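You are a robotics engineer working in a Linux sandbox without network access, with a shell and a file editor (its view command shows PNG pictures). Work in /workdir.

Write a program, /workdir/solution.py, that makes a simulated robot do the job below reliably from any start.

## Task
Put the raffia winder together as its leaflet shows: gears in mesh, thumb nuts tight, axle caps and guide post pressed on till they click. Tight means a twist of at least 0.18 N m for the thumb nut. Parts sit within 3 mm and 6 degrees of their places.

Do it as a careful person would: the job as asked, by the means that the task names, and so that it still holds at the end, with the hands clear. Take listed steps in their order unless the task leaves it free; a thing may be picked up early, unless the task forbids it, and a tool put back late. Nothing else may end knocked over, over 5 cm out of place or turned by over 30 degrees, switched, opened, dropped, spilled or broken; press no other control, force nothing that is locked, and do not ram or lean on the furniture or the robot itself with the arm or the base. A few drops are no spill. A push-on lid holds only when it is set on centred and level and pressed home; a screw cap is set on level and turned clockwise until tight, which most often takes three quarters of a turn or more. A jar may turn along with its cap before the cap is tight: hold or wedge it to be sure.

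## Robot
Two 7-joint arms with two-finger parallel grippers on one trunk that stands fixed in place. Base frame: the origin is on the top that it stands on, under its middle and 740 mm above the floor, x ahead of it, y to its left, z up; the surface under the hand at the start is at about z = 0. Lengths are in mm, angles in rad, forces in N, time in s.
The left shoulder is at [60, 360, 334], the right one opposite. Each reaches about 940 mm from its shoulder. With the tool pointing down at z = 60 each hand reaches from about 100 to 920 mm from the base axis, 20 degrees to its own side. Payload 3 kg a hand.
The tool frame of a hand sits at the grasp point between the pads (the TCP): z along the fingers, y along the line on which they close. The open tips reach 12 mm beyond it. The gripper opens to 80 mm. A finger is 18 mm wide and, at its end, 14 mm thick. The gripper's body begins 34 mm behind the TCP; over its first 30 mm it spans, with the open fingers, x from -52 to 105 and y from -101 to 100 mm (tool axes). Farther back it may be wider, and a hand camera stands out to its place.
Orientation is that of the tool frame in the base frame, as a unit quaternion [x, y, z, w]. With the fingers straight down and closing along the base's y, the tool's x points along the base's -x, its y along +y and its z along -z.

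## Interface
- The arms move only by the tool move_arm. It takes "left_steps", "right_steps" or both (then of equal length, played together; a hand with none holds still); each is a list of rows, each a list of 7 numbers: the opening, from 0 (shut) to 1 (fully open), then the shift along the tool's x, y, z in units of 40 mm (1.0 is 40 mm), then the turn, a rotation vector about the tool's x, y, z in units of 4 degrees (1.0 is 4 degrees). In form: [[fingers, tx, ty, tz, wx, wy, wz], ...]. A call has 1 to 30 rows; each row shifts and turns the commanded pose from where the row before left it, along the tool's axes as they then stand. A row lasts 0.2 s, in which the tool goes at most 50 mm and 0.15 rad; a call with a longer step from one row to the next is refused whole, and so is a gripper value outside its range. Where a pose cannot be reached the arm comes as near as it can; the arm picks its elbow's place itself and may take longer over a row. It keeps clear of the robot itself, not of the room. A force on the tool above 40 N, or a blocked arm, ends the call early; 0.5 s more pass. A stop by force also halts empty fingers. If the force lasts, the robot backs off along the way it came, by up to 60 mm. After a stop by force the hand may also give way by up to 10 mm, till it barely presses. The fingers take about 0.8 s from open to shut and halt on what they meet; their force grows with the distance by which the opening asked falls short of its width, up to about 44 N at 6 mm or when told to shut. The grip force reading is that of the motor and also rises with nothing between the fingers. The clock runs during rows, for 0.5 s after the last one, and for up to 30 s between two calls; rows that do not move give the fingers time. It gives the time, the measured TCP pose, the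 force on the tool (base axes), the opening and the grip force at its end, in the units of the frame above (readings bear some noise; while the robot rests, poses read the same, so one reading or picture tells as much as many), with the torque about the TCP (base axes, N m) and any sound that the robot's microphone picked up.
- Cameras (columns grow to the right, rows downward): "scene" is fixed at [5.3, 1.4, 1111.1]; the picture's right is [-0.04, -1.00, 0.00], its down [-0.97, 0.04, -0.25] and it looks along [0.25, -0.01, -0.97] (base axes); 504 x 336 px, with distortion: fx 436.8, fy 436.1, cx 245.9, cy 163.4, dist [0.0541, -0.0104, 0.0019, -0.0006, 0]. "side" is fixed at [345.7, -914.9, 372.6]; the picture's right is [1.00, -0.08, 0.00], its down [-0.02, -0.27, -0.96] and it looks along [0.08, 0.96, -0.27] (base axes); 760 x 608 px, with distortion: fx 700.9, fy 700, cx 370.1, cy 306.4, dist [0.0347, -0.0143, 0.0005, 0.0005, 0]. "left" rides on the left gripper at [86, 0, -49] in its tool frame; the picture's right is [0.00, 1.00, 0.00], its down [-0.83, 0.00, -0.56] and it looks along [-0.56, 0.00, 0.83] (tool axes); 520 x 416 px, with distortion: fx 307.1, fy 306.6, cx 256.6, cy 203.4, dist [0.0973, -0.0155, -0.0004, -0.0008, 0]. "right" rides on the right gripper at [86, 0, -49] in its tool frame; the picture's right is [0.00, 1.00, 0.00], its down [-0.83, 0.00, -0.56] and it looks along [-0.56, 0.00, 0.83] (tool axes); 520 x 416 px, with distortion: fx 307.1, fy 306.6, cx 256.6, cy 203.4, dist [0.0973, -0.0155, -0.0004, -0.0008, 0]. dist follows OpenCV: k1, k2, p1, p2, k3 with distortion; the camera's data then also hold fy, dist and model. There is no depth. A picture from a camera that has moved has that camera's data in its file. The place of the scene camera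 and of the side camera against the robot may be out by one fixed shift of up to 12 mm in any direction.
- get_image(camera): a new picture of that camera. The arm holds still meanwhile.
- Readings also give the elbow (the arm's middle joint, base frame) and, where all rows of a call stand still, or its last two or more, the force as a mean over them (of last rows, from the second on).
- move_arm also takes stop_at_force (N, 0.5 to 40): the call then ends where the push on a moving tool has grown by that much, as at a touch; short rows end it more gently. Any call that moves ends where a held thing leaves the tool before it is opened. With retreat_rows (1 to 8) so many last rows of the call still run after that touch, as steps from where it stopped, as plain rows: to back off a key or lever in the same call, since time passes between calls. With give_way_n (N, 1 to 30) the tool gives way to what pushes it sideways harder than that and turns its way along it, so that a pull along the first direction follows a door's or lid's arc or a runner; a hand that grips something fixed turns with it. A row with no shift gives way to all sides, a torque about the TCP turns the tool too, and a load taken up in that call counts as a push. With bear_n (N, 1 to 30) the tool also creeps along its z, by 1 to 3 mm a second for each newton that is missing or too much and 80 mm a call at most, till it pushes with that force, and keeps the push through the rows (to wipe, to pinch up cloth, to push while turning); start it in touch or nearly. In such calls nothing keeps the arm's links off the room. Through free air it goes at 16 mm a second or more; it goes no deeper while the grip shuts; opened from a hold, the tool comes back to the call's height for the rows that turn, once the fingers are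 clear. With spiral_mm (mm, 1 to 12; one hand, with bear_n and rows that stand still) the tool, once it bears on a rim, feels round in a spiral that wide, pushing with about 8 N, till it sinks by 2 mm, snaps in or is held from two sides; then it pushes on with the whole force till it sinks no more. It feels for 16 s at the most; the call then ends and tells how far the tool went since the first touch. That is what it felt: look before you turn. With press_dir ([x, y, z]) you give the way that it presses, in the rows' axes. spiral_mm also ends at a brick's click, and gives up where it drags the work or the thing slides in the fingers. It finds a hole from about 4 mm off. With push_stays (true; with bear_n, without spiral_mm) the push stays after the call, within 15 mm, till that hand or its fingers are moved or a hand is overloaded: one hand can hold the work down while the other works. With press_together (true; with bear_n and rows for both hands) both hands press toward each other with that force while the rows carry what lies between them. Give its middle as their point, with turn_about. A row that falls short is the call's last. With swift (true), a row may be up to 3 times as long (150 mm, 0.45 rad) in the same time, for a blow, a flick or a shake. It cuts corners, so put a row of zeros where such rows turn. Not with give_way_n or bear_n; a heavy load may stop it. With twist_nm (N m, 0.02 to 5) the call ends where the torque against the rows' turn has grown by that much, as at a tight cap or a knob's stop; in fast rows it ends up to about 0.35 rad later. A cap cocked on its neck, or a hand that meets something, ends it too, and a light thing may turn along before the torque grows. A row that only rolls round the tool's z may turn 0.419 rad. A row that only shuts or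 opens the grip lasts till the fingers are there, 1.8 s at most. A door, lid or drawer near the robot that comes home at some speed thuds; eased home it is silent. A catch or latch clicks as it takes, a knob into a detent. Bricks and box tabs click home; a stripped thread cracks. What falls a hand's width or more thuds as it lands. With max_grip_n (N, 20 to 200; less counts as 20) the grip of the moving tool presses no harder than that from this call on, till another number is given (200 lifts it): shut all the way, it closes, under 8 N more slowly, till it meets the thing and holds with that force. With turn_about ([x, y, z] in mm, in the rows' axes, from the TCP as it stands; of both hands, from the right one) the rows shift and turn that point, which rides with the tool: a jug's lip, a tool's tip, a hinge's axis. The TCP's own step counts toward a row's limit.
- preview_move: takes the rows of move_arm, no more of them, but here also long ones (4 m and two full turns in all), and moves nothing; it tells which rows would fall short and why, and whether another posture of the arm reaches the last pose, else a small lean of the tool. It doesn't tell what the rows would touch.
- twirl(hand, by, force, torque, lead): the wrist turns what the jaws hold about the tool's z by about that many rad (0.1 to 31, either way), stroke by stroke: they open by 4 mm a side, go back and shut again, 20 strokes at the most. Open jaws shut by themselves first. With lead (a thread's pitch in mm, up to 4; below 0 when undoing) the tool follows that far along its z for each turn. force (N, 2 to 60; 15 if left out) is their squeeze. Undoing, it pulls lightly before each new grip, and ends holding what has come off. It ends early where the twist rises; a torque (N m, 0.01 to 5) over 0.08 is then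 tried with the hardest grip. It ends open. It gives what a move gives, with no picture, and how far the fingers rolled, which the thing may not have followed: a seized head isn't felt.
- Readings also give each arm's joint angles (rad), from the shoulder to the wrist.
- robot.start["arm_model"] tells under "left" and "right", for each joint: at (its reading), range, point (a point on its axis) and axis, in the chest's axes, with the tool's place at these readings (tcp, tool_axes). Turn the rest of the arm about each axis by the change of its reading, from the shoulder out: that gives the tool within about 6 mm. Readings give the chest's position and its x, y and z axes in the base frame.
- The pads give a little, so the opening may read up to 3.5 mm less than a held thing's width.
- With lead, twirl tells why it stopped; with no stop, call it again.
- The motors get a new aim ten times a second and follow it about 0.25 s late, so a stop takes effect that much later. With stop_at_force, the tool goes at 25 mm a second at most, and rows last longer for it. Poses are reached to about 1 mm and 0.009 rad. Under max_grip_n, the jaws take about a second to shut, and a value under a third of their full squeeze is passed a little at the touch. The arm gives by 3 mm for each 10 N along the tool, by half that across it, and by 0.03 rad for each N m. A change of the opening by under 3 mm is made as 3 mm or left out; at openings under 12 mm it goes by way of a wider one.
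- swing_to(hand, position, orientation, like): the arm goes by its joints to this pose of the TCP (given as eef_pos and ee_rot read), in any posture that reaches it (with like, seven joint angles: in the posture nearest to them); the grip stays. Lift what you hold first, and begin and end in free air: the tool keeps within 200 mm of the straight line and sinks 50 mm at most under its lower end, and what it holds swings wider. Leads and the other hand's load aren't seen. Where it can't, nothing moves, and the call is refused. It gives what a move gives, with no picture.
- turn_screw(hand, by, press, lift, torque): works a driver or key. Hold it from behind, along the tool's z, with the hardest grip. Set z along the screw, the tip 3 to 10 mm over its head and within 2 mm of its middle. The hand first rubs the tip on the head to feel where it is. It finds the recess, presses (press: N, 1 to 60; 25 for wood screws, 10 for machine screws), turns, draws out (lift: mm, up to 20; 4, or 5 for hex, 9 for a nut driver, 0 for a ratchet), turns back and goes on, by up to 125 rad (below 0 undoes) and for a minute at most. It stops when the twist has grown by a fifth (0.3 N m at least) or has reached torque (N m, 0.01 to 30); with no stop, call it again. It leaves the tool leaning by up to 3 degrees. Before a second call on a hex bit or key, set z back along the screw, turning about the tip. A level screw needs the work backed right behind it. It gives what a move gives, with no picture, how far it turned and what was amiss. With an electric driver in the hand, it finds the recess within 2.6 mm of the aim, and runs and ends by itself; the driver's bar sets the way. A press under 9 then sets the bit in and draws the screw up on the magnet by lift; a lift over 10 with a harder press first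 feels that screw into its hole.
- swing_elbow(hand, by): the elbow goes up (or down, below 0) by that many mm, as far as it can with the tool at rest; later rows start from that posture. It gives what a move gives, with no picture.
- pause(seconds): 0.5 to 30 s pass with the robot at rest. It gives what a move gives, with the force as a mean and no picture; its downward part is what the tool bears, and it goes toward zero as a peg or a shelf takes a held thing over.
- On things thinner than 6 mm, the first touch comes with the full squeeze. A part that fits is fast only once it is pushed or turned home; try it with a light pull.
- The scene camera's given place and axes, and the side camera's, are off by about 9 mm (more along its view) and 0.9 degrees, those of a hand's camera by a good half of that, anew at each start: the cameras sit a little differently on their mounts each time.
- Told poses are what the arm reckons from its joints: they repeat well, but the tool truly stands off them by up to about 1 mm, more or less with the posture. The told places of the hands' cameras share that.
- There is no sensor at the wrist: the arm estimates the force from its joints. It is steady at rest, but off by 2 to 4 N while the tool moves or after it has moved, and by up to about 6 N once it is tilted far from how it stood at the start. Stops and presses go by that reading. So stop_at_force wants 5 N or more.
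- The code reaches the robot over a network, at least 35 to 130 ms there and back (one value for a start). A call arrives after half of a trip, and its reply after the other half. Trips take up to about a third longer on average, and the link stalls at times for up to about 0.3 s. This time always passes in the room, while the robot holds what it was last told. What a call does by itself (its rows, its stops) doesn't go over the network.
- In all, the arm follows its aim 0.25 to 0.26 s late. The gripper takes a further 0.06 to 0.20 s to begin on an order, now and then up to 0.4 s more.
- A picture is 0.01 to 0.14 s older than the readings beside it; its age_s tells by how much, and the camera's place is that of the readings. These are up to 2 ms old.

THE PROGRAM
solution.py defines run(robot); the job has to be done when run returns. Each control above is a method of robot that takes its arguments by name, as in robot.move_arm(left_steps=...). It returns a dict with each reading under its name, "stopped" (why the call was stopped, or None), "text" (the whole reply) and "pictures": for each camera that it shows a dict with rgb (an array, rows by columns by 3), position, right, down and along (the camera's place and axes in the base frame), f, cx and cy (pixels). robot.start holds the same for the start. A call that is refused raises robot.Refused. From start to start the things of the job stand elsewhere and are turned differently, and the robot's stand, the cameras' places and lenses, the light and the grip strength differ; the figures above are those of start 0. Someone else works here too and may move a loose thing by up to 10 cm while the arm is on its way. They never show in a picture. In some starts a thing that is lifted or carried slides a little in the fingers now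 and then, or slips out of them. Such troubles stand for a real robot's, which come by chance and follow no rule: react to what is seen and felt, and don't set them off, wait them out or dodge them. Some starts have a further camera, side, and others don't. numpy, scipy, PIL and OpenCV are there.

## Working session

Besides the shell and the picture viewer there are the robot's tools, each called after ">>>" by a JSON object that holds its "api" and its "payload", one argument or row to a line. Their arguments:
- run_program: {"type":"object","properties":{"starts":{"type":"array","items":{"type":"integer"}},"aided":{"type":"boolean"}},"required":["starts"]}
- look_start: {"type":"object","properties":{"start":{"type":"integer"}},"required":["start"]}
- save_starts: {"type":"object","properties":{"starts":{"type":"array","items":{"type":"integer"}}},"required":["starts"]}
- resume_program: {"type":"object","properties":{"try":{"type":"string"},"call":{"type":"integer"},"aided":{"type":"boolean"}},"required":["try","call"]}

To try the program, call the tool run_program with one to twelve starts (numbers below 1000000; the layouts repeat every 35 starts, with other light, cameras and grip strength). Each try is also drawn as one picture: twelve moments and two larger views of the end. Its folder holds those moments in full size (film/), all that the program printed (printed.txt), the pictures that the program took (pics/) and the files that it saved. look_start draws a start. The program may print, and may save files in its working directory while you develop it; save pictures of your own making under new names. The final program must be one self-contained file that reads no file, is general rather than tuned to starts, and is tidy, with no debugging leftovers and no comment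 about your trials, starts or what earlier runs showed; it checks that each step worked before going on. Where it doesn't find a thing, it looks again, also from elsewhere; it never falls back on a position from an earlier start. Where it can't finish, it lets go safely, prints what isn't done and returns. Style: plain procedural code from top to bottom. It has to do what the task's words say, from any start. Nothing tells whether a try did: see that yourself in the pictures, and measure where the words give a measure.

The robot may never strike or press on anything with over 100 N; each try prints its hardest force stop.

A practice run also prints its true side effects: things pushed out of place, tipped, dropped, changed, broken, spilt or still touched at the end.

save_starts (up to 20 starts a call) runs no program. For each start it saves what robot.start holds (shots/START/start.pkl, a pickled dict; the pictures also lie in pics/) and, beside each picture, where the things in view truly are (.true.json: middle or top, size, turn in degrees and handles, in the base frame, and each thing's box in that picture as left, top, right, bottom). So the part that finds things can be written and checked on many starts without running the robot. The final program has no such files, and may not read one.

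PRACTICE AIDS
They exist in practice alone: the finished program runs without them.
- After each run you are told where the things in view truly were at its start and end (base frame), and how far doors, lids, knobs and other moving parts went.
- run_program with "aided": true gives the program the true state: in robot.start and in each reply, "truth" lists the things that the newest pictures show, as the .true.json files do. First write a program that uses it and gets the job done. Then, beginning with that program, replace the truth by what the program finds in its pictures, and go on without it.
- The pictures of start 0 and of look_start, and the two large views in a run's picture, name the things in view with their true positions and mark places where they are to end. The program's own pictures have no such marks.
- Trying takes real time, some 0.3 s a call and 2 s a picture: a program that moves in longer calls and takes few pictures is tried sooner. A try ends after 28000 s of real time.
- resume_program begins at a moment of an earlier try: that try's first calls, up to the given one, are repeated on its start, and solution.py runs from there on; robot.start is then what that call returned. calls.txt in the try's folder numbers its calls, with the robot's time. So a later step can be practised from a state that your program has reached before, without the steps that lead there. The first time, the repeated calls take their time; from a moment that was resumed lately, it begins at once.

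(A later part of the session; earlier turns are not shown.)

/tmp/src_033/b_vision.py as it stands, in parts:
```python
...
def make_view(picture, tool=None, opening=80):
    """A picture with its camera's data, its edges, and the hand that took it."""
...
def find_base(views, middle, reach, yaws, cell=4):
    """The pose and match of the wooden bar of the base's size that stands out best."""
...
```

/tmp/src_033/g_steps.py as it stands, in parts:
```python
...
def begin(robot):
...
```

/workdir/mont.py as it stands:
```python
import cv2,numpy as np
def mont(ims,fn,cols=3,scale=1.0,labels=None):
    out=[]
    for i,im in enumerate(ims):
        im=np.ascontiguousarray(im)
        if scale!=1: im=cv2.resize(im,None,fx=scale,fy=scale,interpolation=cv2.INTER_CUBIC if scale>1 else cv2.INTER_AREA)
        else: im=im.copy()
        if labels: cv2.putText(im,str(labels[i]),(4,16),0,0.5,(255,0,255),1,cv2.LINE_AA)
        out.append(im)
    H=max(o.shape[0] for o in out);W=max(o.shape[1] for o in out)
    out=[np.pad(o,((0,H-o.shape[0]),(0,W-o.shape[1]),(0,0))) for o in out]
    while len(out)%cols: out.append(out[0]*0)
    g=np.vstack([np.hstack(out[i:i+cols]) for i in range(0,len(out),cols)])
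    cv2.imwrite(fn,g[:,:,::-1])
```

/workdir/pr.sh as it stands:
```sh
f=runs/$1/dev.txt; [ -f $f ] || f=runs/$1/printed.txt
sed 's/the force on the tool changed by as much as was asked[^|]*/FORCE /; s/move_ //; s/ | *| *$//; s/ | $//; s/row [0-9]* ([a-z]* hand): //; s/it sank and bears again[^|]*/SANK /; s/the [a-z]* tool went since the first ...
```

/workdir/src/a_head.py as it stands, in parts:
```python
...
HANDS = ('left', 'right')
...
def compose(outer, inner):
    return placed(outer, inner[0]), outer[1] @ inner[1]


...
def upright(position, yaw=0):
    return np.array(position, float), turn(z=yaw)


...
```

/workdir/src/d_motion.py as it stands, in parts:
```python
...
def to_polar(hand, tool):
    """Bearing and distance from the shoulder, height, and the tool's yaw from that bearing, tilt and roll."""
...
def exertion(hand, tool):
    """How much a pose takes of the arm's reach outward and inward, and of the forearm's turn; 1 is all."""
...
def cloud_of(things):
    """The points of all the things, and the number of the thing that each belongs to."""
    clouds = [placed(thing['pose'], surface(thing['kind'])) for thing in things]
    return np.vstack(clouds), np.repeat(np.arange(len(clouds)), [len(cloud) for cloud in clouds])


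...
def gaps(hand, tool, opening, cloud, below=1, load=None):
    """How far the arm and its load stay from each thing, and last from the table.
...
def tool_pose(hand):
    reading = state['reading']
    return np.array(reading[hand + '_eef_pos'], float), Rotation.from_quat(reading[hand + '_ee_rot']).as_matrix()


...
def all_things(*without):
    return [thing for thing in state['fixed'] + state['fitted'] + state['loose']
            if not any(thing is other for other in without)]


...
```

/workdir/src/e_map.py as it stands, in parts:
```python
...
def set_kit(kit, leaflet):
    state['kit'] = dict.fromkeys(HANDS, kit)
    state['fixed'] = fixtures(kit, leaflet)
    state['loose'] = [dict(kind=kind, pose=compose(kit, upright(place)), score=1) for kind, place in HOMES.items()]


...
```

>>> {"api": "run_program", "payload": {
  "starts": [0,1,2,4,5,6,7,8,9,10]
}}

```text
start 0: the program ran to its end; ended at 1401 s after 487 calls; force stops 0; side effects: none; picture: runs/035_start0/film.png
truly, at the start (base frame, mm): brass bush middle [229.0, -190.0, 5.0], turned 81.0 degrees; brass bush middle [347.0, 362.0, 5.0], turned 159.0 degrees; brass bush middle [308.0, -293.0, 5.0], turned -148.0 degrees; large gear middle [498.0, -368.0, 20.0], turned -146.0 degrees; small gear middle [231.0, -357.0, 20.0], turned -77.0 degrees; middle gear middle [374.0, -377.0, 9.0], turned 19.0 degrees; pillar middle [137.0, 217.0, 14.0], turned -54.0 degrees; pillar middle [178.0, 302.0, 14.0], turned -158.0 degrees; gear guard middle [500.0, 65.0, 15.0], turned -90.0 degrees; hand wheel middle [252.0, -92.0, 20.0], turned 174.0 degrees; reel middle [488.0, 344.0, 27.0], turned 20.0 degrees; card core middle [85.0, 220.0, 24.0], turned -173.0 degrees; top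 flange middle [216.0, 163.0, 9.0], turned -141.0 degrees; small raffia spool middle [179.0, 431.0, 25.0], turned -76.0 degrees; thumb nut middle [244.0, 78.0, 7.0], turned -33.0 degrees; thumb nut middle [393.0, -236.0, 7.0], turned 96.0 degrees
truly, at the end (base frame, mm): brass bush middle [229.0, -190.0, 5.0], turned 81.0 degrees; brass bush middle [347.0, 362.0, 5.0], turned 159.0 degrees; brass bush middle [308.0, -293.0, 5.0], turned -148.0 degrees; large gear middle [498.0, -368.0, 20.0], turned -146.0 degrees; small gear middle [231.0, -357.0, 20.0], turned -77.0 degrees; middle gear middle [374.0, -377.0, 9.0], turned 19.0 degrees; pillar middle [137.0, 217.0, 14.0], turned -54.0 degrees; pillar middle [178.0, 302.0, 14.0], turned -158.0 degrees; gear guard middle [499.0, 68.0, 15.0], turned -95.0 degrees; hand wheel middle [252.0, -92.0, 20.0], turned 174.0 degrees; reel middle [482.0, 380.0, 27.0], turned 20.0 degrees; card core middle [85.0, 220.0, 24.0], turned -173.0 degrees; top flange middle [215.0, 163.0, 9.0], turned -139.0 degrees; small raffia spool middle [385.0, 212.0, 43.0], turned -121.0 degrees; thumb nut middle [244.0, 78.0, 7.0], turned -33.0 degrees; thumb nut middle [393.0, -236.0, 7.0], turned 96.0 degrees
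Looking for it again: the post slipped from the fingers.
Looking for it again: the post slipped from the fingers.
The winder is put together.

start 1: the program ran to its end; ended at 773 s after 313 calls; force stops 0; side effects: none; picture: runs/035_start1/film.png
truly, at the start (base frame, mm): brass bush middle [261.0, -119.0, 5.0], turned -112.0 degrees; brass bush middle [261.0, 213.0, 5.0], turned -61.0 degrees; brass bush middle [450.0, -330.0, 5.0], turned 127.0 degrees; large gear middle [475.0, -460.0, 20.0], turned -127.0 degrees; small gear middle [134.0, -229.0, 20.0], turned 159.0 degrees; middle gear middle [220.0, -238.0, 9.0], turned 74.0 degrees; pillar middle [527.0, 101.0, 14.0], turned 176.0 degrees; pillar middle [465.0, 129.0, 14.0], turned -36.0 degrees; gear guard middle [450.0, -135.0, 15.0], turned -90.0 degrees; hand wheel middle [268.0, -392.0, 20.0], turned 138.0 degrees; reel middle [489.0, 217.0, 27.0], turned -169.0 degrees; card core middle [156.0, -142.0, 24.0], turned 25.0 degrees; top flange middle [224.0, 74.0, 9.0], turned 28.0 degrees; small raffia spool middle [328.0, 287.0, 25.0], turned 4.0 degrees; thumb nut middle [204.0, -79.0, 7.0], turned -71.0 degrees; thumb nut middle [460.0, -566.0, 7.0], turned -39.0 degrees
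truly, at the end (base frame, mm): brass bush middle [261.0, -119.0, 5.0], turned -112.0 degrees; brass bush middle [261.0, 213.0, 5.0], turned -61.0 degrees; brass bush middle [450.0, -330.0, 5.0], turned 127.0 degrees; large gear middle [475.0, -460.0, 20.0], turned -127.0 degrees; small gear middle [134.0, -229.0, 20.0], turned 159.0 degrees; middle gear middle [220.0, -238.0, 9.0], turned 74.0 degrees; pillar middle [527.0, 101.0, 14.0], turned 176.0 degrees; pillar middle [465.0, 129.0, 14.0], turned -36.0 degrees; gear guard middle [455.0, -139.0, 15.0], turned -96.0 degrees; hand wheel middle [268.0, -392.0, 20.0], turned 138.0 degrees; reel middle [489.0, 217.0, 27.0], turned -169.0 degrees; card core middle [240.0, -20.0, 24.0], turned 85.0 degrees; top flange middle [224.0, 74.0, 9.0], turned 28.0 degrees; small raffia spool middle [335.0, 14.0, 43.0], turned -41.0 degrees; thumb nut middle [204.0, -79.0, 7.0], turned -72.0 degrees; thumb nut middle [460.0, -566.0, 7.0], turned -39.0 degrees
Looking for it again: the post slipped from the fingers.
Looking for it again: the post slipped from the fingers.
The winder is put together.

start 2: the program ran to its end; ended at 205 s after 101 calls; force stops 0; side effects: none; picture: runs/035_start2/film.png
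truly, at the start (base frame, mm): brass bush middle [160.0, 258.0, 5.0], turned 166.0 degrees; brass bush middle [460.0, 21.0, 5.0], turned -16.0 degrees; brass bush middle [202.0, 6.0, 5.0], turned -143.0 degrees; large gear middle [636.0, -344.0, 20.0], turned 164.0 degrees; small gear middle [327.0, -280.0, 20.0], turned -123.0 degrees; middle gear middle [249.0, -60.0, 9.0], turned -161.0 degrees; pillar middle [444.0, -25.0, 14.0], turned 160.0 degrees; pillar middle [253.0, 209.0, 14.0], turned 24.0 degrees; gear guard middle [500.0, -35.0, 15.0], turned -90.0 degrees; hand wheel middle [434.0, -276.0, 20.0], turned -153.0 degrees; reel middle [408.0, 218.0, 27.0], turned -60.0 degrees; card core middle [97.0, -26.0, 24.0], turned 65.0 degrees; top flange middle [263.0, 99.0, 9.0], turned 51.0 degrees; small raffia spool middle [454.0, 311.0, 25.0], turned 174.0 degrees; thumb nut middle [295.0, -151.0, 7.0], turned 153.0 degrees; thumb nut middle [299.0, -451.0, 7.0], turned 14.0 degrees
truly, at the end (base frame, mm): brass bush middle [160.0, 258.0, 5.0], turned 166.0 degrees; brass bush middle [460.0, 21.0, 5.0], turned -16.0 degrees; brass bush middle [202.0, 6.0, 5.0], turned -143.0 degrees; large gear middle [636.0, -344.0, 20.0], turned 164.0 degrees; small gear middle [327.0, -280.0, 20.0], turned -123.0 degrees; middle gear middle [249.0, -60.0, 9.0], turned -161.0 degrees; pillar middle [437.0, -27.0, 14.0], turned 153.0 degrees; pillar middle [253.0, 209.0, 14.0], turned 24.0 degrees; gear guard middle [503.0, -35.0, 15.0], turned -93.0 degrees; hand wheel middle [434.0, -276.0, 20.0], turned -153.0 degrees; reel middle [408.0, 218.0, 27.0], turned -60.0 degrees; card core middle [97.0, -26.0, 24.0], turned 65.0 degrees; top flange middle [263.0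, 99.0, 9.0], turned 51.0 degrees; small raffia spool middle [385.0, 112.0, 43.0], turned 145.0 degrees; thumb nut middle [295.0, -151.0, 7.0], turned 153.0 degrees; thumb nut middle [299.0, -451.0, 7.0], turned 14.0 degrees
Looking for it again: the post slipped from the fingers.
Stopped: the post cannot be gripped. Not fitted: post

start 4: the program ran to its end; ended at 351 s after 157 calls; force stops 0; side effects: none; picture: runs/035_start4/film.png
truly, at the start (base frame, mm): brass bush middle [369.0, 218.0, 5.0], turned -5.0 degrees; brass bush middle [456.0, -49.0, 5.0], turned -37.0 degrees; brass bush middle [144.0, -4.0, 5.0], turned -153.0 degrees; large gear middle [208.0, -262.0, 20.0], turned 115.0 degrees; small gear middle [273.0, -371.0, 20.0], turned -153.0 degrees; middle gear middle [132.0, -115.0, 9.0], turned 7.0 degrees; pillar middle [202.0, 36.0, 14.0], turned 149.0 degrees; pillar middle [448.0, -159.0, 14.0], turned 74.0 degrees; gear guard middle [500.0, -35.0, 15.0], turned -90.0 degrees; hand wheel middle [602.0, -347.0, 20.0], turned -68.0 degrees; reel middle [287.0, 367.0, 27.0], turned 14.0 degrees; card core middle [258.0, -37.0, 24.0], turned 151.0 degrees; top flange middle [394.0, 319.0, 9.0], turned -95.0 degrees; small raffia spool middle [445.0, 218.0, 25.0], turned -154.0 degrees; thumb nut middle [481.0, -343.0, 7.0], turned 82.0 degrees; thumb nut middle [455.0, -279.0, 7.0], turned -85.0 degrees
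truly, at the end (base frame, mm): brass bush middle [369.0, 218.0, 5.0], turned -5.0 degrees; brass bush middle [456.0, -49.0, 5.0], turned -37.0 degrees; brass bush middle [144.0, -4.0, 5.0], turned -153.0 degrees; large gear middle [208.0, -262.0, 20.0], turned 115.0 degrees; small gear middle [273.0, -371.0, 20.0], turned -153.0 degrees; middle gear middle [132.0, -115.0, 9.0], turned 7.0 degrees; pillar middle [202.0, 36.0, 14.0], turned 149.0 degrees; pillar middle [448.0, -159.0, 14.0], turned 74.0 degrees; gear guard middle [500.0, -35.0, 15.0], turned -90.0 degrees; hand wheel middle [602.0, -347.0, 20.0], turned -68.0 degrees; reel middle [287.0, 367.0, 27.0], turned 14.0 degrees; card core middle [258.0, -37.0, 24.0], turned 151.0 degrees; top flange middle [394.0, 319.0, 9.0], turned -95.0 degrees; small raffia spool middle [385.0, 113.0, 43.0], turned -178.0 degrees; thumb nut middle [481.0, -343.0, 7.0], turned 82.0 degrees; thumb nut middle [455.0, -279.0, 7.0], turned -85.0 degrees
Looking for it again: the post slipped from the fingers.
The winder is put together.

start 5: the program ran to its end; ended at 1109 s after 472 calls; force stops 1, the hardest at 40 N; side effects: none; picture: runs/035_start5/film.png
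truly, at the start (base frame, mm): brass bush middle [251.0, 100.0, 5.0], turned 133.0 degrees; brass bush middle [236.0, -19.0, 5.0], turned -168.0 degrees; brass bush middle [252.0, 33.0, 5.0], turned 66.0 degrees; large gear middle [336.0, -316.0, 20.0], turned 20.0 degrees; small gear middle [288.0, -99.0, 20.0], turned -148.0 degrees; middle gear middle [526.0, -461.0, 9.0], turned 135.0 degrees; pillar middle [211.0, 69.0, 14.0], turned 87.0 degrees; pillar middle [306.0, 64.0, 14.0], turned 85.0 degrees; gear guard middle [500.0, -35.0, 15.0], turned -90.0 degrees; hand wheel middle [536.0, -329.0, 20.0], turned -3.0 degrees; reel middle [148.0, -37.0, 27.0], turned 48.0 degrees; card core middle [288.0, 282.0, 24.0], turned 68.0 degrees; top flange middle [304.0, 357.0, 9.0], turned -18.0 degrees; small raffia spool middle [531.0, 280.0, 25.0], turned 46.0 degrees; thumb nut middle [442.0, -39.0, 7.0], turned 146.0 degrees; thumb nut middle [150.0, -165.0, 7.0], turned -128.0 degrees
truly, at the end (base frame, mm): brass bush middle [251.0, 100.0, 5.0], turned 133.0 degrees; brass bush middle [236.0, -19.0, 5.0], turned -168.0 degrees; brass bush middle [252.0, 33.0, 5.0], turned 66.0 degrees; large gear middle [336.0, -316.0, 20.0], turned 20.0 degrees; small gear middle [288.0, -99.0, 20.0], turned -148.0 degrees; middle gear middle [526.0, -461.0, 9.0], turned 135.0 degrees; pillar middle [211.0, 69.0, 14.0], turned 87.0 degrees; pillar middle [305.0, 57.0, 14.0], turned 88.0 degrees; gear guard middle [500.0, -35.0, 15.0], turned -90.0 degrees; hand wheel middle [536.0, -329.0, 20.0], turned -3.0 degrees; reel middle [148.0, -37.0, 27.0], turned 48.0 degrees; card core middle [288.0, 282.0, 24.0], turned 68.0 degrees; top flange middle [304.0, 357.0, 9.0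], turned -18.0 degrees; small raffia spool middle [384.0, 112.0, 43.0], turned 45.0 degrees; thumb nut middle [442.0, -39.0, 7.0], turned 146.0 degrees; thumb nut middle [150.0, -165.0, 7.0], turned -128.0 degrees
Looking for it again: the post slipped from the fingers.
Looking for it again: the post slipped from the fingers.
Looking for it again: the post slipped from the fingers.
Looking for it again: the post slipped from the fingers.
Stopped: the post cannot be gripped. Not fitted: post

start 6: the program ran to its end; ended at 417 s after 180 calls; force stops 0; side effects: none; picture: runs/035_start6/film.png
truly, at the start (base frame, mm): brass bush middle [322.0, 106.0, 5.0], turned 74.0 degrees; brass bush middle [469.0, 349.0, 5.0], turned 112.0 degrees; brass bush middle [461.0, 19.0, 5.0], turned 39.0 degrees; large gear middle [253.0, -157.0, 20.0], turned -164.0 degrees; small gear middle [137.0, 153.0, 20.0], turned -62.0 degrees; middle gear middle [281.0, 222.0, 9.0], turned -113.0 degrees; pillar middle [234.0, 434.0, 14.0], turned -90.0 degrees; pillar middle [306.0, -81.0, 14.0], turned 43.0 degrees; gear guard middle [500.0, 65.0, 15.0], turned -90.0 degrees; hand wheel middle [420.0, -156.0, 20.0], turned 62.0 degrees; reel middle [320.0, 362.0, 27.0], turned -35.0 degrees; card core middle [350.0, 515.0, 24.0], turned -143.0 degrees; top flange middle [164.0, 40.0, 9.0], turned -137.0 degrees; small raffia spool middle [546.0, 409.0, 25.0], turned 95.0 degrees; thumb nut middle [304.0, -242.0, 7.0], turned 119.0 degrees; thumb nut middle [296.0, -5.0, 7.0], turned -140.0 degrees
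truly, at the end (base frame, mm): brass bush middle [322.0, 106.0, 5.0], turned 74.0 degrees; brass bush middle [469.0, 349.0, 5.0], turned 112.0 degrees; brass bush middle [461.0, 19.0, 5.0], turned 39.0 degrees; large gear middle [253.0, -157.0, 20.0], turned -164.0 degrees; small gear middle [137.0, 153.0, 20.0], turned -62.0 degrees; middle gear middle [281.0, 222.0, 9.0], turned -113.0 degrees; pillar middle [234.0, 434.0, 14.0], turned -90.0 degrees; pillar middle [306.0, -81.0, 14.0], turned 43.0 degrees; gear guard middle [500.0, 65.0, 15.0], turned -90.0 degrees; hand wheel middle [420.0, -156.0, 20.0], turned 62.0 degrees; reel middle [320.0, 362.0, 27.0], turned -35.0 degrees; card core middle [350.0, 515.0, 24.0], turned -143.0 degrees; top flange middle [164.0, 40.0, 9.0], turned -137.0 degrees; small raffia spool middle [385.0, 214.0, 43.0], turned 65.0 degrees; thumb nut middle [304.0, -242.0, 7.0], turned 119.0 degrees; thumb nut middle [296.0, -5.0, 7.0], turned -140.0 degrees
Looking for it again: the post slipped from the fingers.
Stopped: the post cannot be gripped. Not fitted: post

start 7: the program ran to its end; ended at 306 s after 148 calls; force stops 0; side effects: none; picture: runs/035_start7/film.png
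truly, at the start (base frame, mm): brass bush middle [346.0, 1.0, 5.0], turned 156.0 degrees; brass bush middle [229.0, 172.0, 5.0], turned 10.0 degrees; brass bush middle [174.0, 70.0, 5.0], turned -129.0 degrees; large gear middle [10.0, -177.0, 20.0], turned 65.0 degrees; small gear middle [242.0, -160.0, 20.0], turned 85.0 degrees; middle gear middle [85.0, 143.0, 9.0], turned -31.0 degrees; pillar middle [467.0, 254.0, 14.0], turned -80.0 degrees; pillar middle [384.0, 30.0, 14.0], turned -170.0 degrees; gear guard middle [400.0, -25.0, 15.0], turned -135.0 degrees; hand wheel middle [100.0, -68.0, 20.0], turned -55.0 degrees; reel middle [656.0, 239.0, 27.0], turned -140.0 degrees; card core middle [417.0, 439.0, 24.0], turned -30.0 degrees; top flange middle [308.0, 286.0, 9.0], turned 118.0 degrees; small raffia spool middle [534.0, 443.0, 25.0], turned -50.0 degrees; thumb nut middle [-62.0, -55.0, 7.0], turned 138.0 degrees; thumb nut middle [146.0, -222.0, 7.0], turned 100.0 degrees
truly, at the end (base frame, mm): brass bush middle [346.0, 1.0, 5.0], turned 156.0 degrees; brass bush middle [229.0, 172.0, 5.0], turned 10.0 degrees; brass bush middle [174.0, 70.0, 5.0], turned -129.0 degrees; large gear middle [10.0, -177.0, 20.0], turned 65.0 degrees; small gear middle [242.0, -160.0, 20.0], turned 85.0 degrees; middle gear middle [85.0, 143.0, 9.0], turned -31.0 degrees; pillar middle [467.0, 254.0, 14.0], turned -80.0 degrees; pillar middle [384.0, 30.0, 14.0], turned -170.0 degrees; gear guard middle [399.0, -25.0, 15.0], turned -135.0 degrees; hand wheel middle [100.0, -68.0, 20.0], turned -55.0 degrees; reel middle [656.0, 239.0, 27.0], turned -140.0 degrees; card core middle [417.0, 439.0, 24.0], turned -30.0 degrees; top flange middle [308.0, 286.0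, 9.0], turned 118.0 degrees; small raffia spool middle [423.0, 162.0, 43.0], turned -46.0 degrees; thumb nut middle [-62.0, -55.0, 7.0], turned 138.0 degrees; thumb nut middle [146.0, -222.0, 7.0], turned 100.0 degrees
Looking for it again: the post slipped from the fingers.
Stopped: the post cannot be gripped. Not fitted: post

start 8: the program ran to its end; ended at 646 s after 271 calls; force stops 1, the hardest at 40 N; side effects: none; picture: runs/035_start8/film.png
truly, at the start (base frame, mm): brass bush middle [219.0, -205.0, 5.0], turned 117.0 degrees; brass bush middle [355.0, 234.0, 5.0], turned 3.0 degrees; brass bush middle [491.0, 108.0, 5.0], turned -158.0 degrees; large gear middle [233.0, -7.0, 20.0], turned -169.0 degrees; small gear middle [277.0, 112.0, 20.0], turned 98.0 degrees; middle gear middle [213.0, -275.0, 9.0], turned -133.0 degrees; pillar middle [296.0, -82.0, 14.0], turned -73.0 degrees; pillar middle [123.0, 177.0, 14.0], turned -143.0 degrees; gear guard middle [500.0, -35.0, 15.0], turned -90.0 degrees; hand wheel middle [429.0, -311.0, 20.0], turned -171.0 degrees; reel middle [241.0, 355.0, 27.0], turned -113.0 degrees; card core middle [325.0, 419.0, 24.0], turned -137.0 degrees; top flange middle [607.0, 330.0, 9.0], turned -93.0 degrees; small raffia spool middle [459.0, 226.0, 25.0], turned -14.0 degrees; thumb nut middle [229.0, -99.0, 7.0], turned -158.0 degrees; thumb nut middle [347.0, -415.0, 7.0], turned 68.0 degrees
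truly, at the end (base frame, mm): brass bush middle [219.0, -205.0, 5.0], turned 117.0 degrees; brass bush middle [355.0, 234.0, 5.0], turned 3.0 degrees; brass bush middle [489.0, 105.0, 5.0], turned -156.0 degrees; large gear middle [232.0, -10.0, 20.0], turned -169.0 degrees; small gear middle [277.0, 112.0, 20.0], turned 98.0 degrees; middle gear middle [213.0, -275.0, 9.0], turned -133.0 degrees; pillar middle [296.0, -82.0, 14.0], turned -73.0 degrees; pillar middle [123.0, 177.0, 14.0], turned -143.0 degrees; gear guard middle [500.0, -35.0, 15.0], turned -90.0 degrees; hand wheel middle [429.0, -311.0, 20.0], turned -171.0 degrees; reel middle [241.0, 355.0, 27.0], turned -113.0 degrees; card core middle [325.0, 419.0, 24.0], turned -137.0 degrees; top flange middle [607.0, 330.0, 9.0], turned -93.0 degrees; small raffia spool middle [385.0, 113.0, 43.0], turned -27.0 degrees; thumb nut middle [229.0, -99.0, 7.0], turned -158.0 degrees; thumb nut middle [347.0, -415.0, 7.0], turned 68.0 degrees
Looking for it again: the post slipped from the fingers.
Looking for it again: the post slipped from the fingers.
The winder is put together.

start 9: the program ran to its end; ended at 274 s after 145 calls; force stops 0; side effects: none; picture: runs/035_start9/film.png
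truly, at the start (base frame, mm): brass bush middle [252.0, 170.0, 5.0], turned -52.0 degrees; brass bush middle [317.0, -26.0, 5.0], turned 106.0 degrees; brass bush middle [303.0, -111.0, 5.0], turned -122.0 degrees; large gear middle [398.0, -470.0, 20.0], turned 113.0 degrees; small gear middle [165.0, -229.0, 20.0], turned 65.0 degrees; middle gear middle [281.0, 67.0, 9.0], turned 94.0 degrees; pillar middle [172.0, 56.0, 14.0], turned -76.0 degrees; pillar middle [206.0, 180.0, 14.0], turned 152.0 degrees; gear guard middle [500.0, -35.0, 15.0], turned -90.0 degrees; hand wheel middle [485.0, -263.0, 20.0], turned -167.0 degrees; reel middle [527.0, 378.0, 27.0], turned 94.0 degrees; card core middle [131.0, 168.0, 24.0], turned -27.0 degrees; top flange middle [400.0, 351.0, 9.0], turned -12.0 degrees; small raffia spool middle [533.0, 228.0, 25.0], turned -62.0 degrees; thumb nut middle [267.0, -53.0, 7.0], turned 30.0 degrees; thumb nut middle [528.0, -402.0, 7.0], turned 167.0 degrees
truly, at the end (base frame, mm): brass bush middle [252.0, 170.0, 5.0], turned -52.0 degrees; brass bush middle [317.0, -26.0, 5.0], turned 106.0 degrees; brass bush middle [303.0, -111.0, 5.0], turned -122.0 degrees; large gear middle [398.0, -470.0, 20.0], turned 113.0 degrees; small gear middle [165.0, -229.0, 20.0], turned 65.0 degrees; middle gear middle [281.0, 67.0, 9.0], turned 94.0 degrees; pillar middle [172.0, 56.0, 14.0], turned -76.0 degrees; pillar middle [206.0, 180.0, 14.0], turned 152.0 degrees; gear guard middle [505.0, -35.0, 15.0], turned -93.0 degrees; hand wheel middle [485.0, -263.0, 20.0], turned -167.0 degrees; reel middle [527.0, 378.0, 27.0], turned 94.0 degrees; card core middle [131.0, 168.0, 24.0], turned -27.0 degrees; top flange middle [400.0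, 351.0, 9.0], turned -12.0 degrees; small raffia spool middle [384.0, 113.0, 43.0], turned -107.0 degrees; thumb nut middle [267.0, -53.0, 7.0], turned 30.0 degrees; thumb nut middle [528.0, -402.0, 7.0], turned 167.0 degrees
Looking for it again: the post slipped from the fingers.
Stopped: the post cannot be gripped. Not fitted: post

start 10: the program ran to its end; ended at 4 s after 2 calls; force stops 0; side effects: none; picture: runs/035_start10/film.png
truly, at the start (base frame, mm): brass bush middle [207.0, -79.0, 5.0], turned 73.0 degrees; brass bush middle [187.0, 26.0, 5.0], turned 106.0 degrees; brass bush middle [251.0, -175.0, 5.0], turned 124.0 degrees; large gear middle [100.0, -232.0, 20.0], turned -66.0 degrees; small gear middle [249.0, 224.0, 20.0], turned -82.0 degrees; middle gear middle [414.0, -522.0, 9.0], turned -172.0 degrees; pillar middle [454.0, 148.0, 14.0], turned -67.0 degrees; pillar middle [87.0, -58.0, 14.0], turned 21.0 degrees; gear guard middle [450.0, -85.0, 15.0], turned -90.0 degrees; hand wheel middle [432.0, -310.0, 20.0], turned 100.0 degrees; reel middle [142.0, 231.0, 27.0], turned -120.0 degrees; card core middle [138.0, 79.0, 24.0], turned 103.0 degrees; top flange middle [332.0, 154.0, 9.0], turned 134.0 degrees; small raffia spool middle [400.0, 257.0, 25.0], turned -94.0 degrees; thumb nut middle [356.0, -389.0, 7.0], turned -11.0 degrees; thumb nut middle [302.0, -406.0, 7.0], turned -171.0 degrees
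truly, at the end (base frame, mm): brass bush middle [207.0, -79.0, 5.0], turned 73.0 degrees; brass bush middle [187.0, 26.0, 5.0], turned 106.0 degrees; brass bush middle [251.0, -175.0, 5.0], turned 124.0 degrees; large gear middle [100.0, -232.0, 20.0], turned -66.0 degrees; small gear middle [249.0, 224.0, 20.0], turned -82.0 degrees; middle gear middle [414.0, -522.0, 9.0], turned -172.0 degrees; pillar middle [454.0, 148.0, 14.0], turned -67.0 degrees; pillar middle [87.0, -58.0, 14.0], turned 21.0 degrees; gear guard middle [450.0, -85.0, 15.0], turned -90.0 degrees; hand wheel middle [432.0, -310.0, 20.0], turned 100.0 degrees; reel middle [142.0, 231.0, 27.0], turned -120.0 degrees; card core middle [138.0, 79.0, 24.0], turned 103.0 degrees; top flange middle [332.0, 154.0, 9.0], turned 134.0 degrees; small raffia spool middle [400.0, 257.0, 25.0], turned -94.0 degrees; thumb nut middle [356.0, -389.0, 7.0], turned -11.0 degrees; thumb nut middle [302.0, -406.0, 7.0], turned -171.0 degrees
Stopped: the left arm finds no way out. Not fitted: spool, post
While clearing the left hand: the left arm finds no way out.
```

```bash
cd /workdir; export OMP_NUM_THREADS=1 OPENBLAS_NUM_THREADS=1 PYTHONPATH=.:$PYTHONPATH; sh pr.sh 035_start10 250; cat runs/035_start10/calls.txt | cut -c1-200; ls runs | grep 'start10$\|start45$'; cat > st0.py <<'E'
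from tv import *
import tv
class R: pass
for s in map(int,sys.argv[1:]):
    r=R();r.start=pickle.load(open(f'shots/{s}/start.pkl','rb'));begin(r)
    kit,_=find_base([make_view(r.start['pictures']['scene'])],[380,0],400,range(-88,90,4))
    set_kit(kit,compose(kit,upright([150,0,0])))
    T=all_things()+[dict(kind='table')];out=[]
    for h in HANDS:
        g=gaps(h,tool_pose(h),80,cloud_of(all_things()),15)
        out.append((h,tool_pose(h)[0].round().tolist(),to_polar(h,tool_pose(h)).round().tolist(),exertion(h,tool_pose(h)).round(2).tolist(),T[g.argmin()]['kind'],round(float(g.min()))))
    print(s,kit[0],out)
E
python st0.py 10
```

```text
[2] end t 4.0 cpu 20
1 0.4 s preview_move
2 4.0 s move_arm
024_start10
035_start10
10 [324. -88.   0.] [('left', [670.0, 112.0, 390.0], [-22.0, 659.0, 390.0, 22.0, 0.0, 0.0], [0.89, 0.34, 0.0], 'wall', -21), ('right', [442.0, -317.0, 329.0], [6.0, 384.0, 329.0, -6.0, 0.0, 0.0], [0.51, 0.6, 0.0], 'base', 99)]
```

```bash
cd /workdir; export OMP_NUM_THREADS=1 OPENBLAS_NUM_THREADS=1 PYTHONPATH=.:$PYTHONPATH; ls shots | tr '\n' ' '; cat > st0.py <<'E'
from tv import *
class R: pass
for s in sorted(map(int,os.listdir('shots'))):
    r=R();r.start=pickle.load(open(f'shots/{s}/start.pkl','rb'));begin(r)
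    kit,_=find_base([make_view(r.start['pictures']['scene'])],[380,0],400,range(-88,90,4))
    set_kit(kit,compose(kit,upright([150,0,0])))
    T=all_things()+[dict(kind='table')];out=''
    for h in HANDS:
        g=gaps(h,tool_pose(h),80,cloud_of(all_things()),15)
        out+=f" | {h[0]} {tool_pose(h)[0].round().astype(int).tolist()} r{to_polar(h,tool_pose(h))[1]:.0f} {T[g.argmin()]['kind'] if g.min()<60 else ''} {g.min():.0f}"
    print(s,kit[0][:2].astype(int).tolist(),out)
E
python st0.py
```

```text
0 1 10 11 12 13 14 15 16 17 18 19 2 20 21 22 23 24 25 26 27 28 29 3 30 31 32 33 34 4 5 6 7 8 9 0 [380, 80]  | l [658, 166, 362] r628 wall 42 | r [481, -432, 362] r427  99
1 [336, -132]  | l [478, -83, 416] r609  99 | r [401, -563, 355] r397  99
2 [400, -32]  | l [627, 122, 387] r615  93 | r [527, -294, 386] r472  99
3 [384, -236]  | l [596, -94, 322] r702  99 | r [410, -446, 358] r360  99
4 [408, -36]  | l [499, 149, 332] r487  99 | r [559, -263, 319] r508  99
5 [392, -28]  | l [640, 262, 378] r588  72 | r [570, -303, 380] r513  99
6 [360, 64]  | l [514, 355, 397] r454  99 | r [530, -92, 405] r541  99
7 [324, 72]  | l [528, 236, 360] r485  99 | r [424, -237, 396] r384 wall 7
8 [420, -36]  | l [622, 220, 392] r579  99 | r [630, -239, 416] r583  99
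9 [388, -28]  | l [617, 261, 324] r566  91 | r [650, -207, 418] r609 wall 58
10 [324, -88]  | l [670, 112, 390] r659 wall -21 | r [442, -317, 329] r384  99
11 [384, -104]  | l [502, 254, 355] r455  99 | r [657, -203, 394] r617 wall 47
12 [392, 28]  | l [605, 200, 344] r568  99 | r [499, -185, 375] r472  99
13 [376, -36]  | l [492, 348, 327] r433  99 | r [652, -119, 345] r639 wall 44
14 [404, 76]  | l [550, 384, 402] r490  99 | r [543, -84, 384] r556  99
15 [388, -112]  | l [477, -87, 376] r611  99 | r [447, -518, 418] r418  99
16 [392, -24]  | l [552, 218, 385] r512  99 | r [614, -247, 322] r565  98
17 [376, -24]  | l [546, 157, 350] r527  99 | r [634, -245, 364] r586  62
18 [420, -32]  | l [560, 266, 334] r509  99 | r [556, -232, 398] r512  99
19 [376, -68]  | l [524, 207, 350] r489  99 | r [496, -186, 342] r469  99
20 [372, -28]  | l [668, 199, 396] r629 wall 24 | r [562, -365, 322] r502  99
21 [340, -84]  | l [467, 234, 320] r426  99 | r [612, -320, 369] r553 wall 48
22 [328, -116]  | l [556, 61, 323] r579  92 | r [513, -383, 417] r453  99
23 [328, -36]  | l [576, 159, 328] r554  72 | r [536, -361, 358] r476  99
24 [384, 188]  | l [460, 515, 370] r429  99 | r [485, 8, 338] r562  99
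25 [400, -132]  | l [610, 151, 423] r588  99 | r [492, -341, 351] r432  99
26 [400, 60]  | l [456, 300, 424] r400  99 | r [616, -177, 380] r585  99
27 [380, 60]  | l [497, 228, 383] r456  99 | r [480, -210, 334] r446  99
28 [380, 76]  | l [493, 169, 427] r473  99 | r [546, -222, 356] r506  99
29 [380, 24]  | l [539, 389, 359] r479  99 | r [484, -40, 403] r531  99
30 [380, 168]  | l [478, 500, 423] r440  99 | r [577, 52, 338] r661  99
31 [408, -24]  | l [643, 244, 401] r594  84 | r [558, -248, 415] r510  99
32 [372, -20]  | l [561, 203, 381] r525  99 | r [530, -233, 410] r487  99
33 [380, 52]  | l [557, 380, 327] r498  99 | r [686, -119, 401] r671 wall 14
34 [388, -120]  | l [613, 188, 375] r580  95 | r [522, -286, 348] r468  99
```

```bash
cd /workdir; for s in 2 6 7 9 4; do echo "#### $s"; sh pr.sh 035_start$s 130 | sed -n '/===== 1 /,$p' | grep -v 'on pin\|confirm True\|search \[\|found \[\|caught False\|ELBOW\|PREVIEW' | head -40; done
```

```text
#### 2
[78] ===== 1 post t 154.3
[84] pick post [485.8 154.6 0.3] l472 y11 t0 ro0 score 1 True w 21.8 
[86] DROP post [385.8 62.8 170.1] kit [0.6 98.4 170.1] 19
[98] find post 3 [58.2 50.5 13.5] [13.8 -43.8 8.7] 0.49 79 
[98] shove False post
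[101] end t 205.4 cpu 65
#### 6
[73] ===== 1 post t 136.2
[79] pick post [484.9 254.7 0.3] l438 y14 t0 ro0 score 1 True w 21.8 
[81] DROP post [485.4 255.2 169.8] kit [101.2 189.8 169.8] 16
[93] find post 3 [122. 172. 25.7] [43.7 -6.7 -15.1] 0.56 109 
[99] pick post [461.3 243.2 42. ] l448 y7 t12 ro0 score 1 True LEAN 110 w 14.8 
[104] set down True [485.6 471.5 144.7] l440 y14 t-1 ro0
[114] find post 3 [116.2 411.7 9.6] [41.2 21.8 3. ] 0.78 86 
[121] pick post [459. 455.8 7.9] l493 y-168 t-28 ro0 score 1 True LEAN 86 w 20.7 
[125] grip 0.94 moved [6.2 0. 11.1] [-0. 6.9 -0. ] 
[125] over l380 y74 t59 ro-0 seat [385.3 163.1 4.2] shift [0. 0.3 0.2]
[128] l [392.5 169.6 101.6] F [0.2 -1.3 3.1] Mz 0.2 w 20.7 | FORCE
[129] l [390.7 169.2 98.4] F [3.3 -4.7 7.5] Mz -0.09 w 20.9 | | went: [-2.1, -0.3, -3.2]
[130] l [390.3 169.5 98.1] F [1.3 -3.6 -0.4] Mz -0.09 w 20.6 | FORCE
[131] l [391.6 166.1 91. ] F [-0.6 -1.1 7.6] Mz 0.08 w 20.6 | | went: [2.1, -2.8, -6.8]
[131] lowered True 3.0 off [-0.3 -3.6]
[134] l [391.2 165.1 68.1] F [0.3 -3.3 2.3] Mz -0.06 w 14.6 | FORCE
[153] stuck False
[153] stuck False
[153] stuck False
[153] confirm False seat yaw -134.4
[162] find post 3 [-1.6 97.4 38. ] [-31.8 -34.2 -2.6] 0.53 93 
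[167] shove True post
[177] find post 3 [10.2 84.9 30.1] [-29.2 -35.8 7.3] 0.42 81 
[177] shove False post
[180] end t 416.8 cpu 174
#### 7
[76] ===== 1 post t 147.4
[82] pick post [523.6 120.7 0. ] l522 y-18 t0 ro0 score 1 True w 21.9 
[84] DROP post [388.2 126.8 152.6] kit [-0.1 98.5 152.6] 12
[96] find post 3 [57.6 115.7 12. ] [38.4 25.9 6.7] 0.62 82 
[101] shove True post
[111] find post 3 [53.5 115.2 12.3] [31.4 33.9 6.8] 0.49 82 
[116] l [467.2 129.8 36.5] F [-0.4 0.5 2.2] Mz -0.11 w 0.0 | FORCE
[117] shove True post
[130] find post 3 [55.7 112.2 12.5] [31.9 33.5 6.8] 0.55 82 
[135] shove True post
[145] find post 3 [53.9 111.1 12.9] [31.2 34.1 7.1] 0.49 81 
[148] end t 306.0 cpu 90
#### 9
[70] ===== 1 post t 125.9
[76] pick post [485.1 154.7 0.4] l472 y11 t0 ro0 score 1 True w 21.8 
[78] DROP post [384.7 63.7 169.3] kit [-0.1 98.8 169.3] 16
[90] find post 3 [56.3 81.6 23. ] [36.5 -26.5 -12.2] 0.52 105 
[94] l [466.9 9.5 27.2] F [-1.3 -3.6 2.1] Mz -0.05 w 0.0 | FORCE
[95] shove True post
[105] find post 3 [61.2 89.8 21.1] [34.9 -29.3 -10.4] 0.66 103 
[114] shove True post
[127] find post 3 [66.4 93.6 19. ] [24.7 -39. -7.7] 0.67 99 
[132] shove True post
[142] find post 3 [66.5 98.5 11.9] [20.4 -41.6 6.2] 0.74 82 
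[145] end t 273.6 cpu 66
#### 4
[78] ===== 1 post t 156.0
[84] pick post [486.1 155.9 0.3] l472 y11 t0 ro0 score 1 True w 21.8 
[86] DROP post [413.4 83.3 169.9] kit [27.5 117.9 169.9] 12
[98] find post 3 [191.5 17.3 26.9] [-11.6 -41.9 -17.1] 0.37 111 
[109] find post 3 [89.2 18.1 26.6] [45.3 6.5 9.6] 0.61 78 
[118] pick post [430.9 -23.1 17.5] l550 y-128 t-15 ro0 score 1 True LEAN 79 w 14.9 
[121] l [551.4 308.6 18.8] F [-0.9 0.2 -2.7] Mz 0.07 w 14.9 | FORCE
[123] set down True [551.4 309.9 137.3] l494 y-130 t-27 ro2
[133] find post 3 [175.9 350.6 11.5] [32.6 32.9 6.4] 0.79 82 
[140] pick post [523.2 277.6 3.7] l528 y-133 t-28 ro0 score 1 True LEAN 82 w 20.4 
[144] grip 0.91 moved [2.3 0.1 -9.2] [0.1 -6.8 0.1] 
[144] over l445 y56 t54 ro1 seat [385.3 63.3 4.3] shift [0.3 0.4 0.3]
[148] l [395.3 65.5 91. ] F [-1.1 1.5 -3.5] Mz 0.01 w 20.4 | FORCE
[149] l [396.2 65.7 76.7] F [-1.6 1.6 -2.2] Mz 0.06 w 20.4 | SANK | went: [0.5, 0.4, -14.2]
[149] lowered True -0.7 off [1.2 -0.7]
[150] l [395.9 66.1 75. ] F [-0.8 3. -3.7] Mz 0.08 w 20.4 | FORCE | heard: snap
[157] end t 350.6 cpu 137
```

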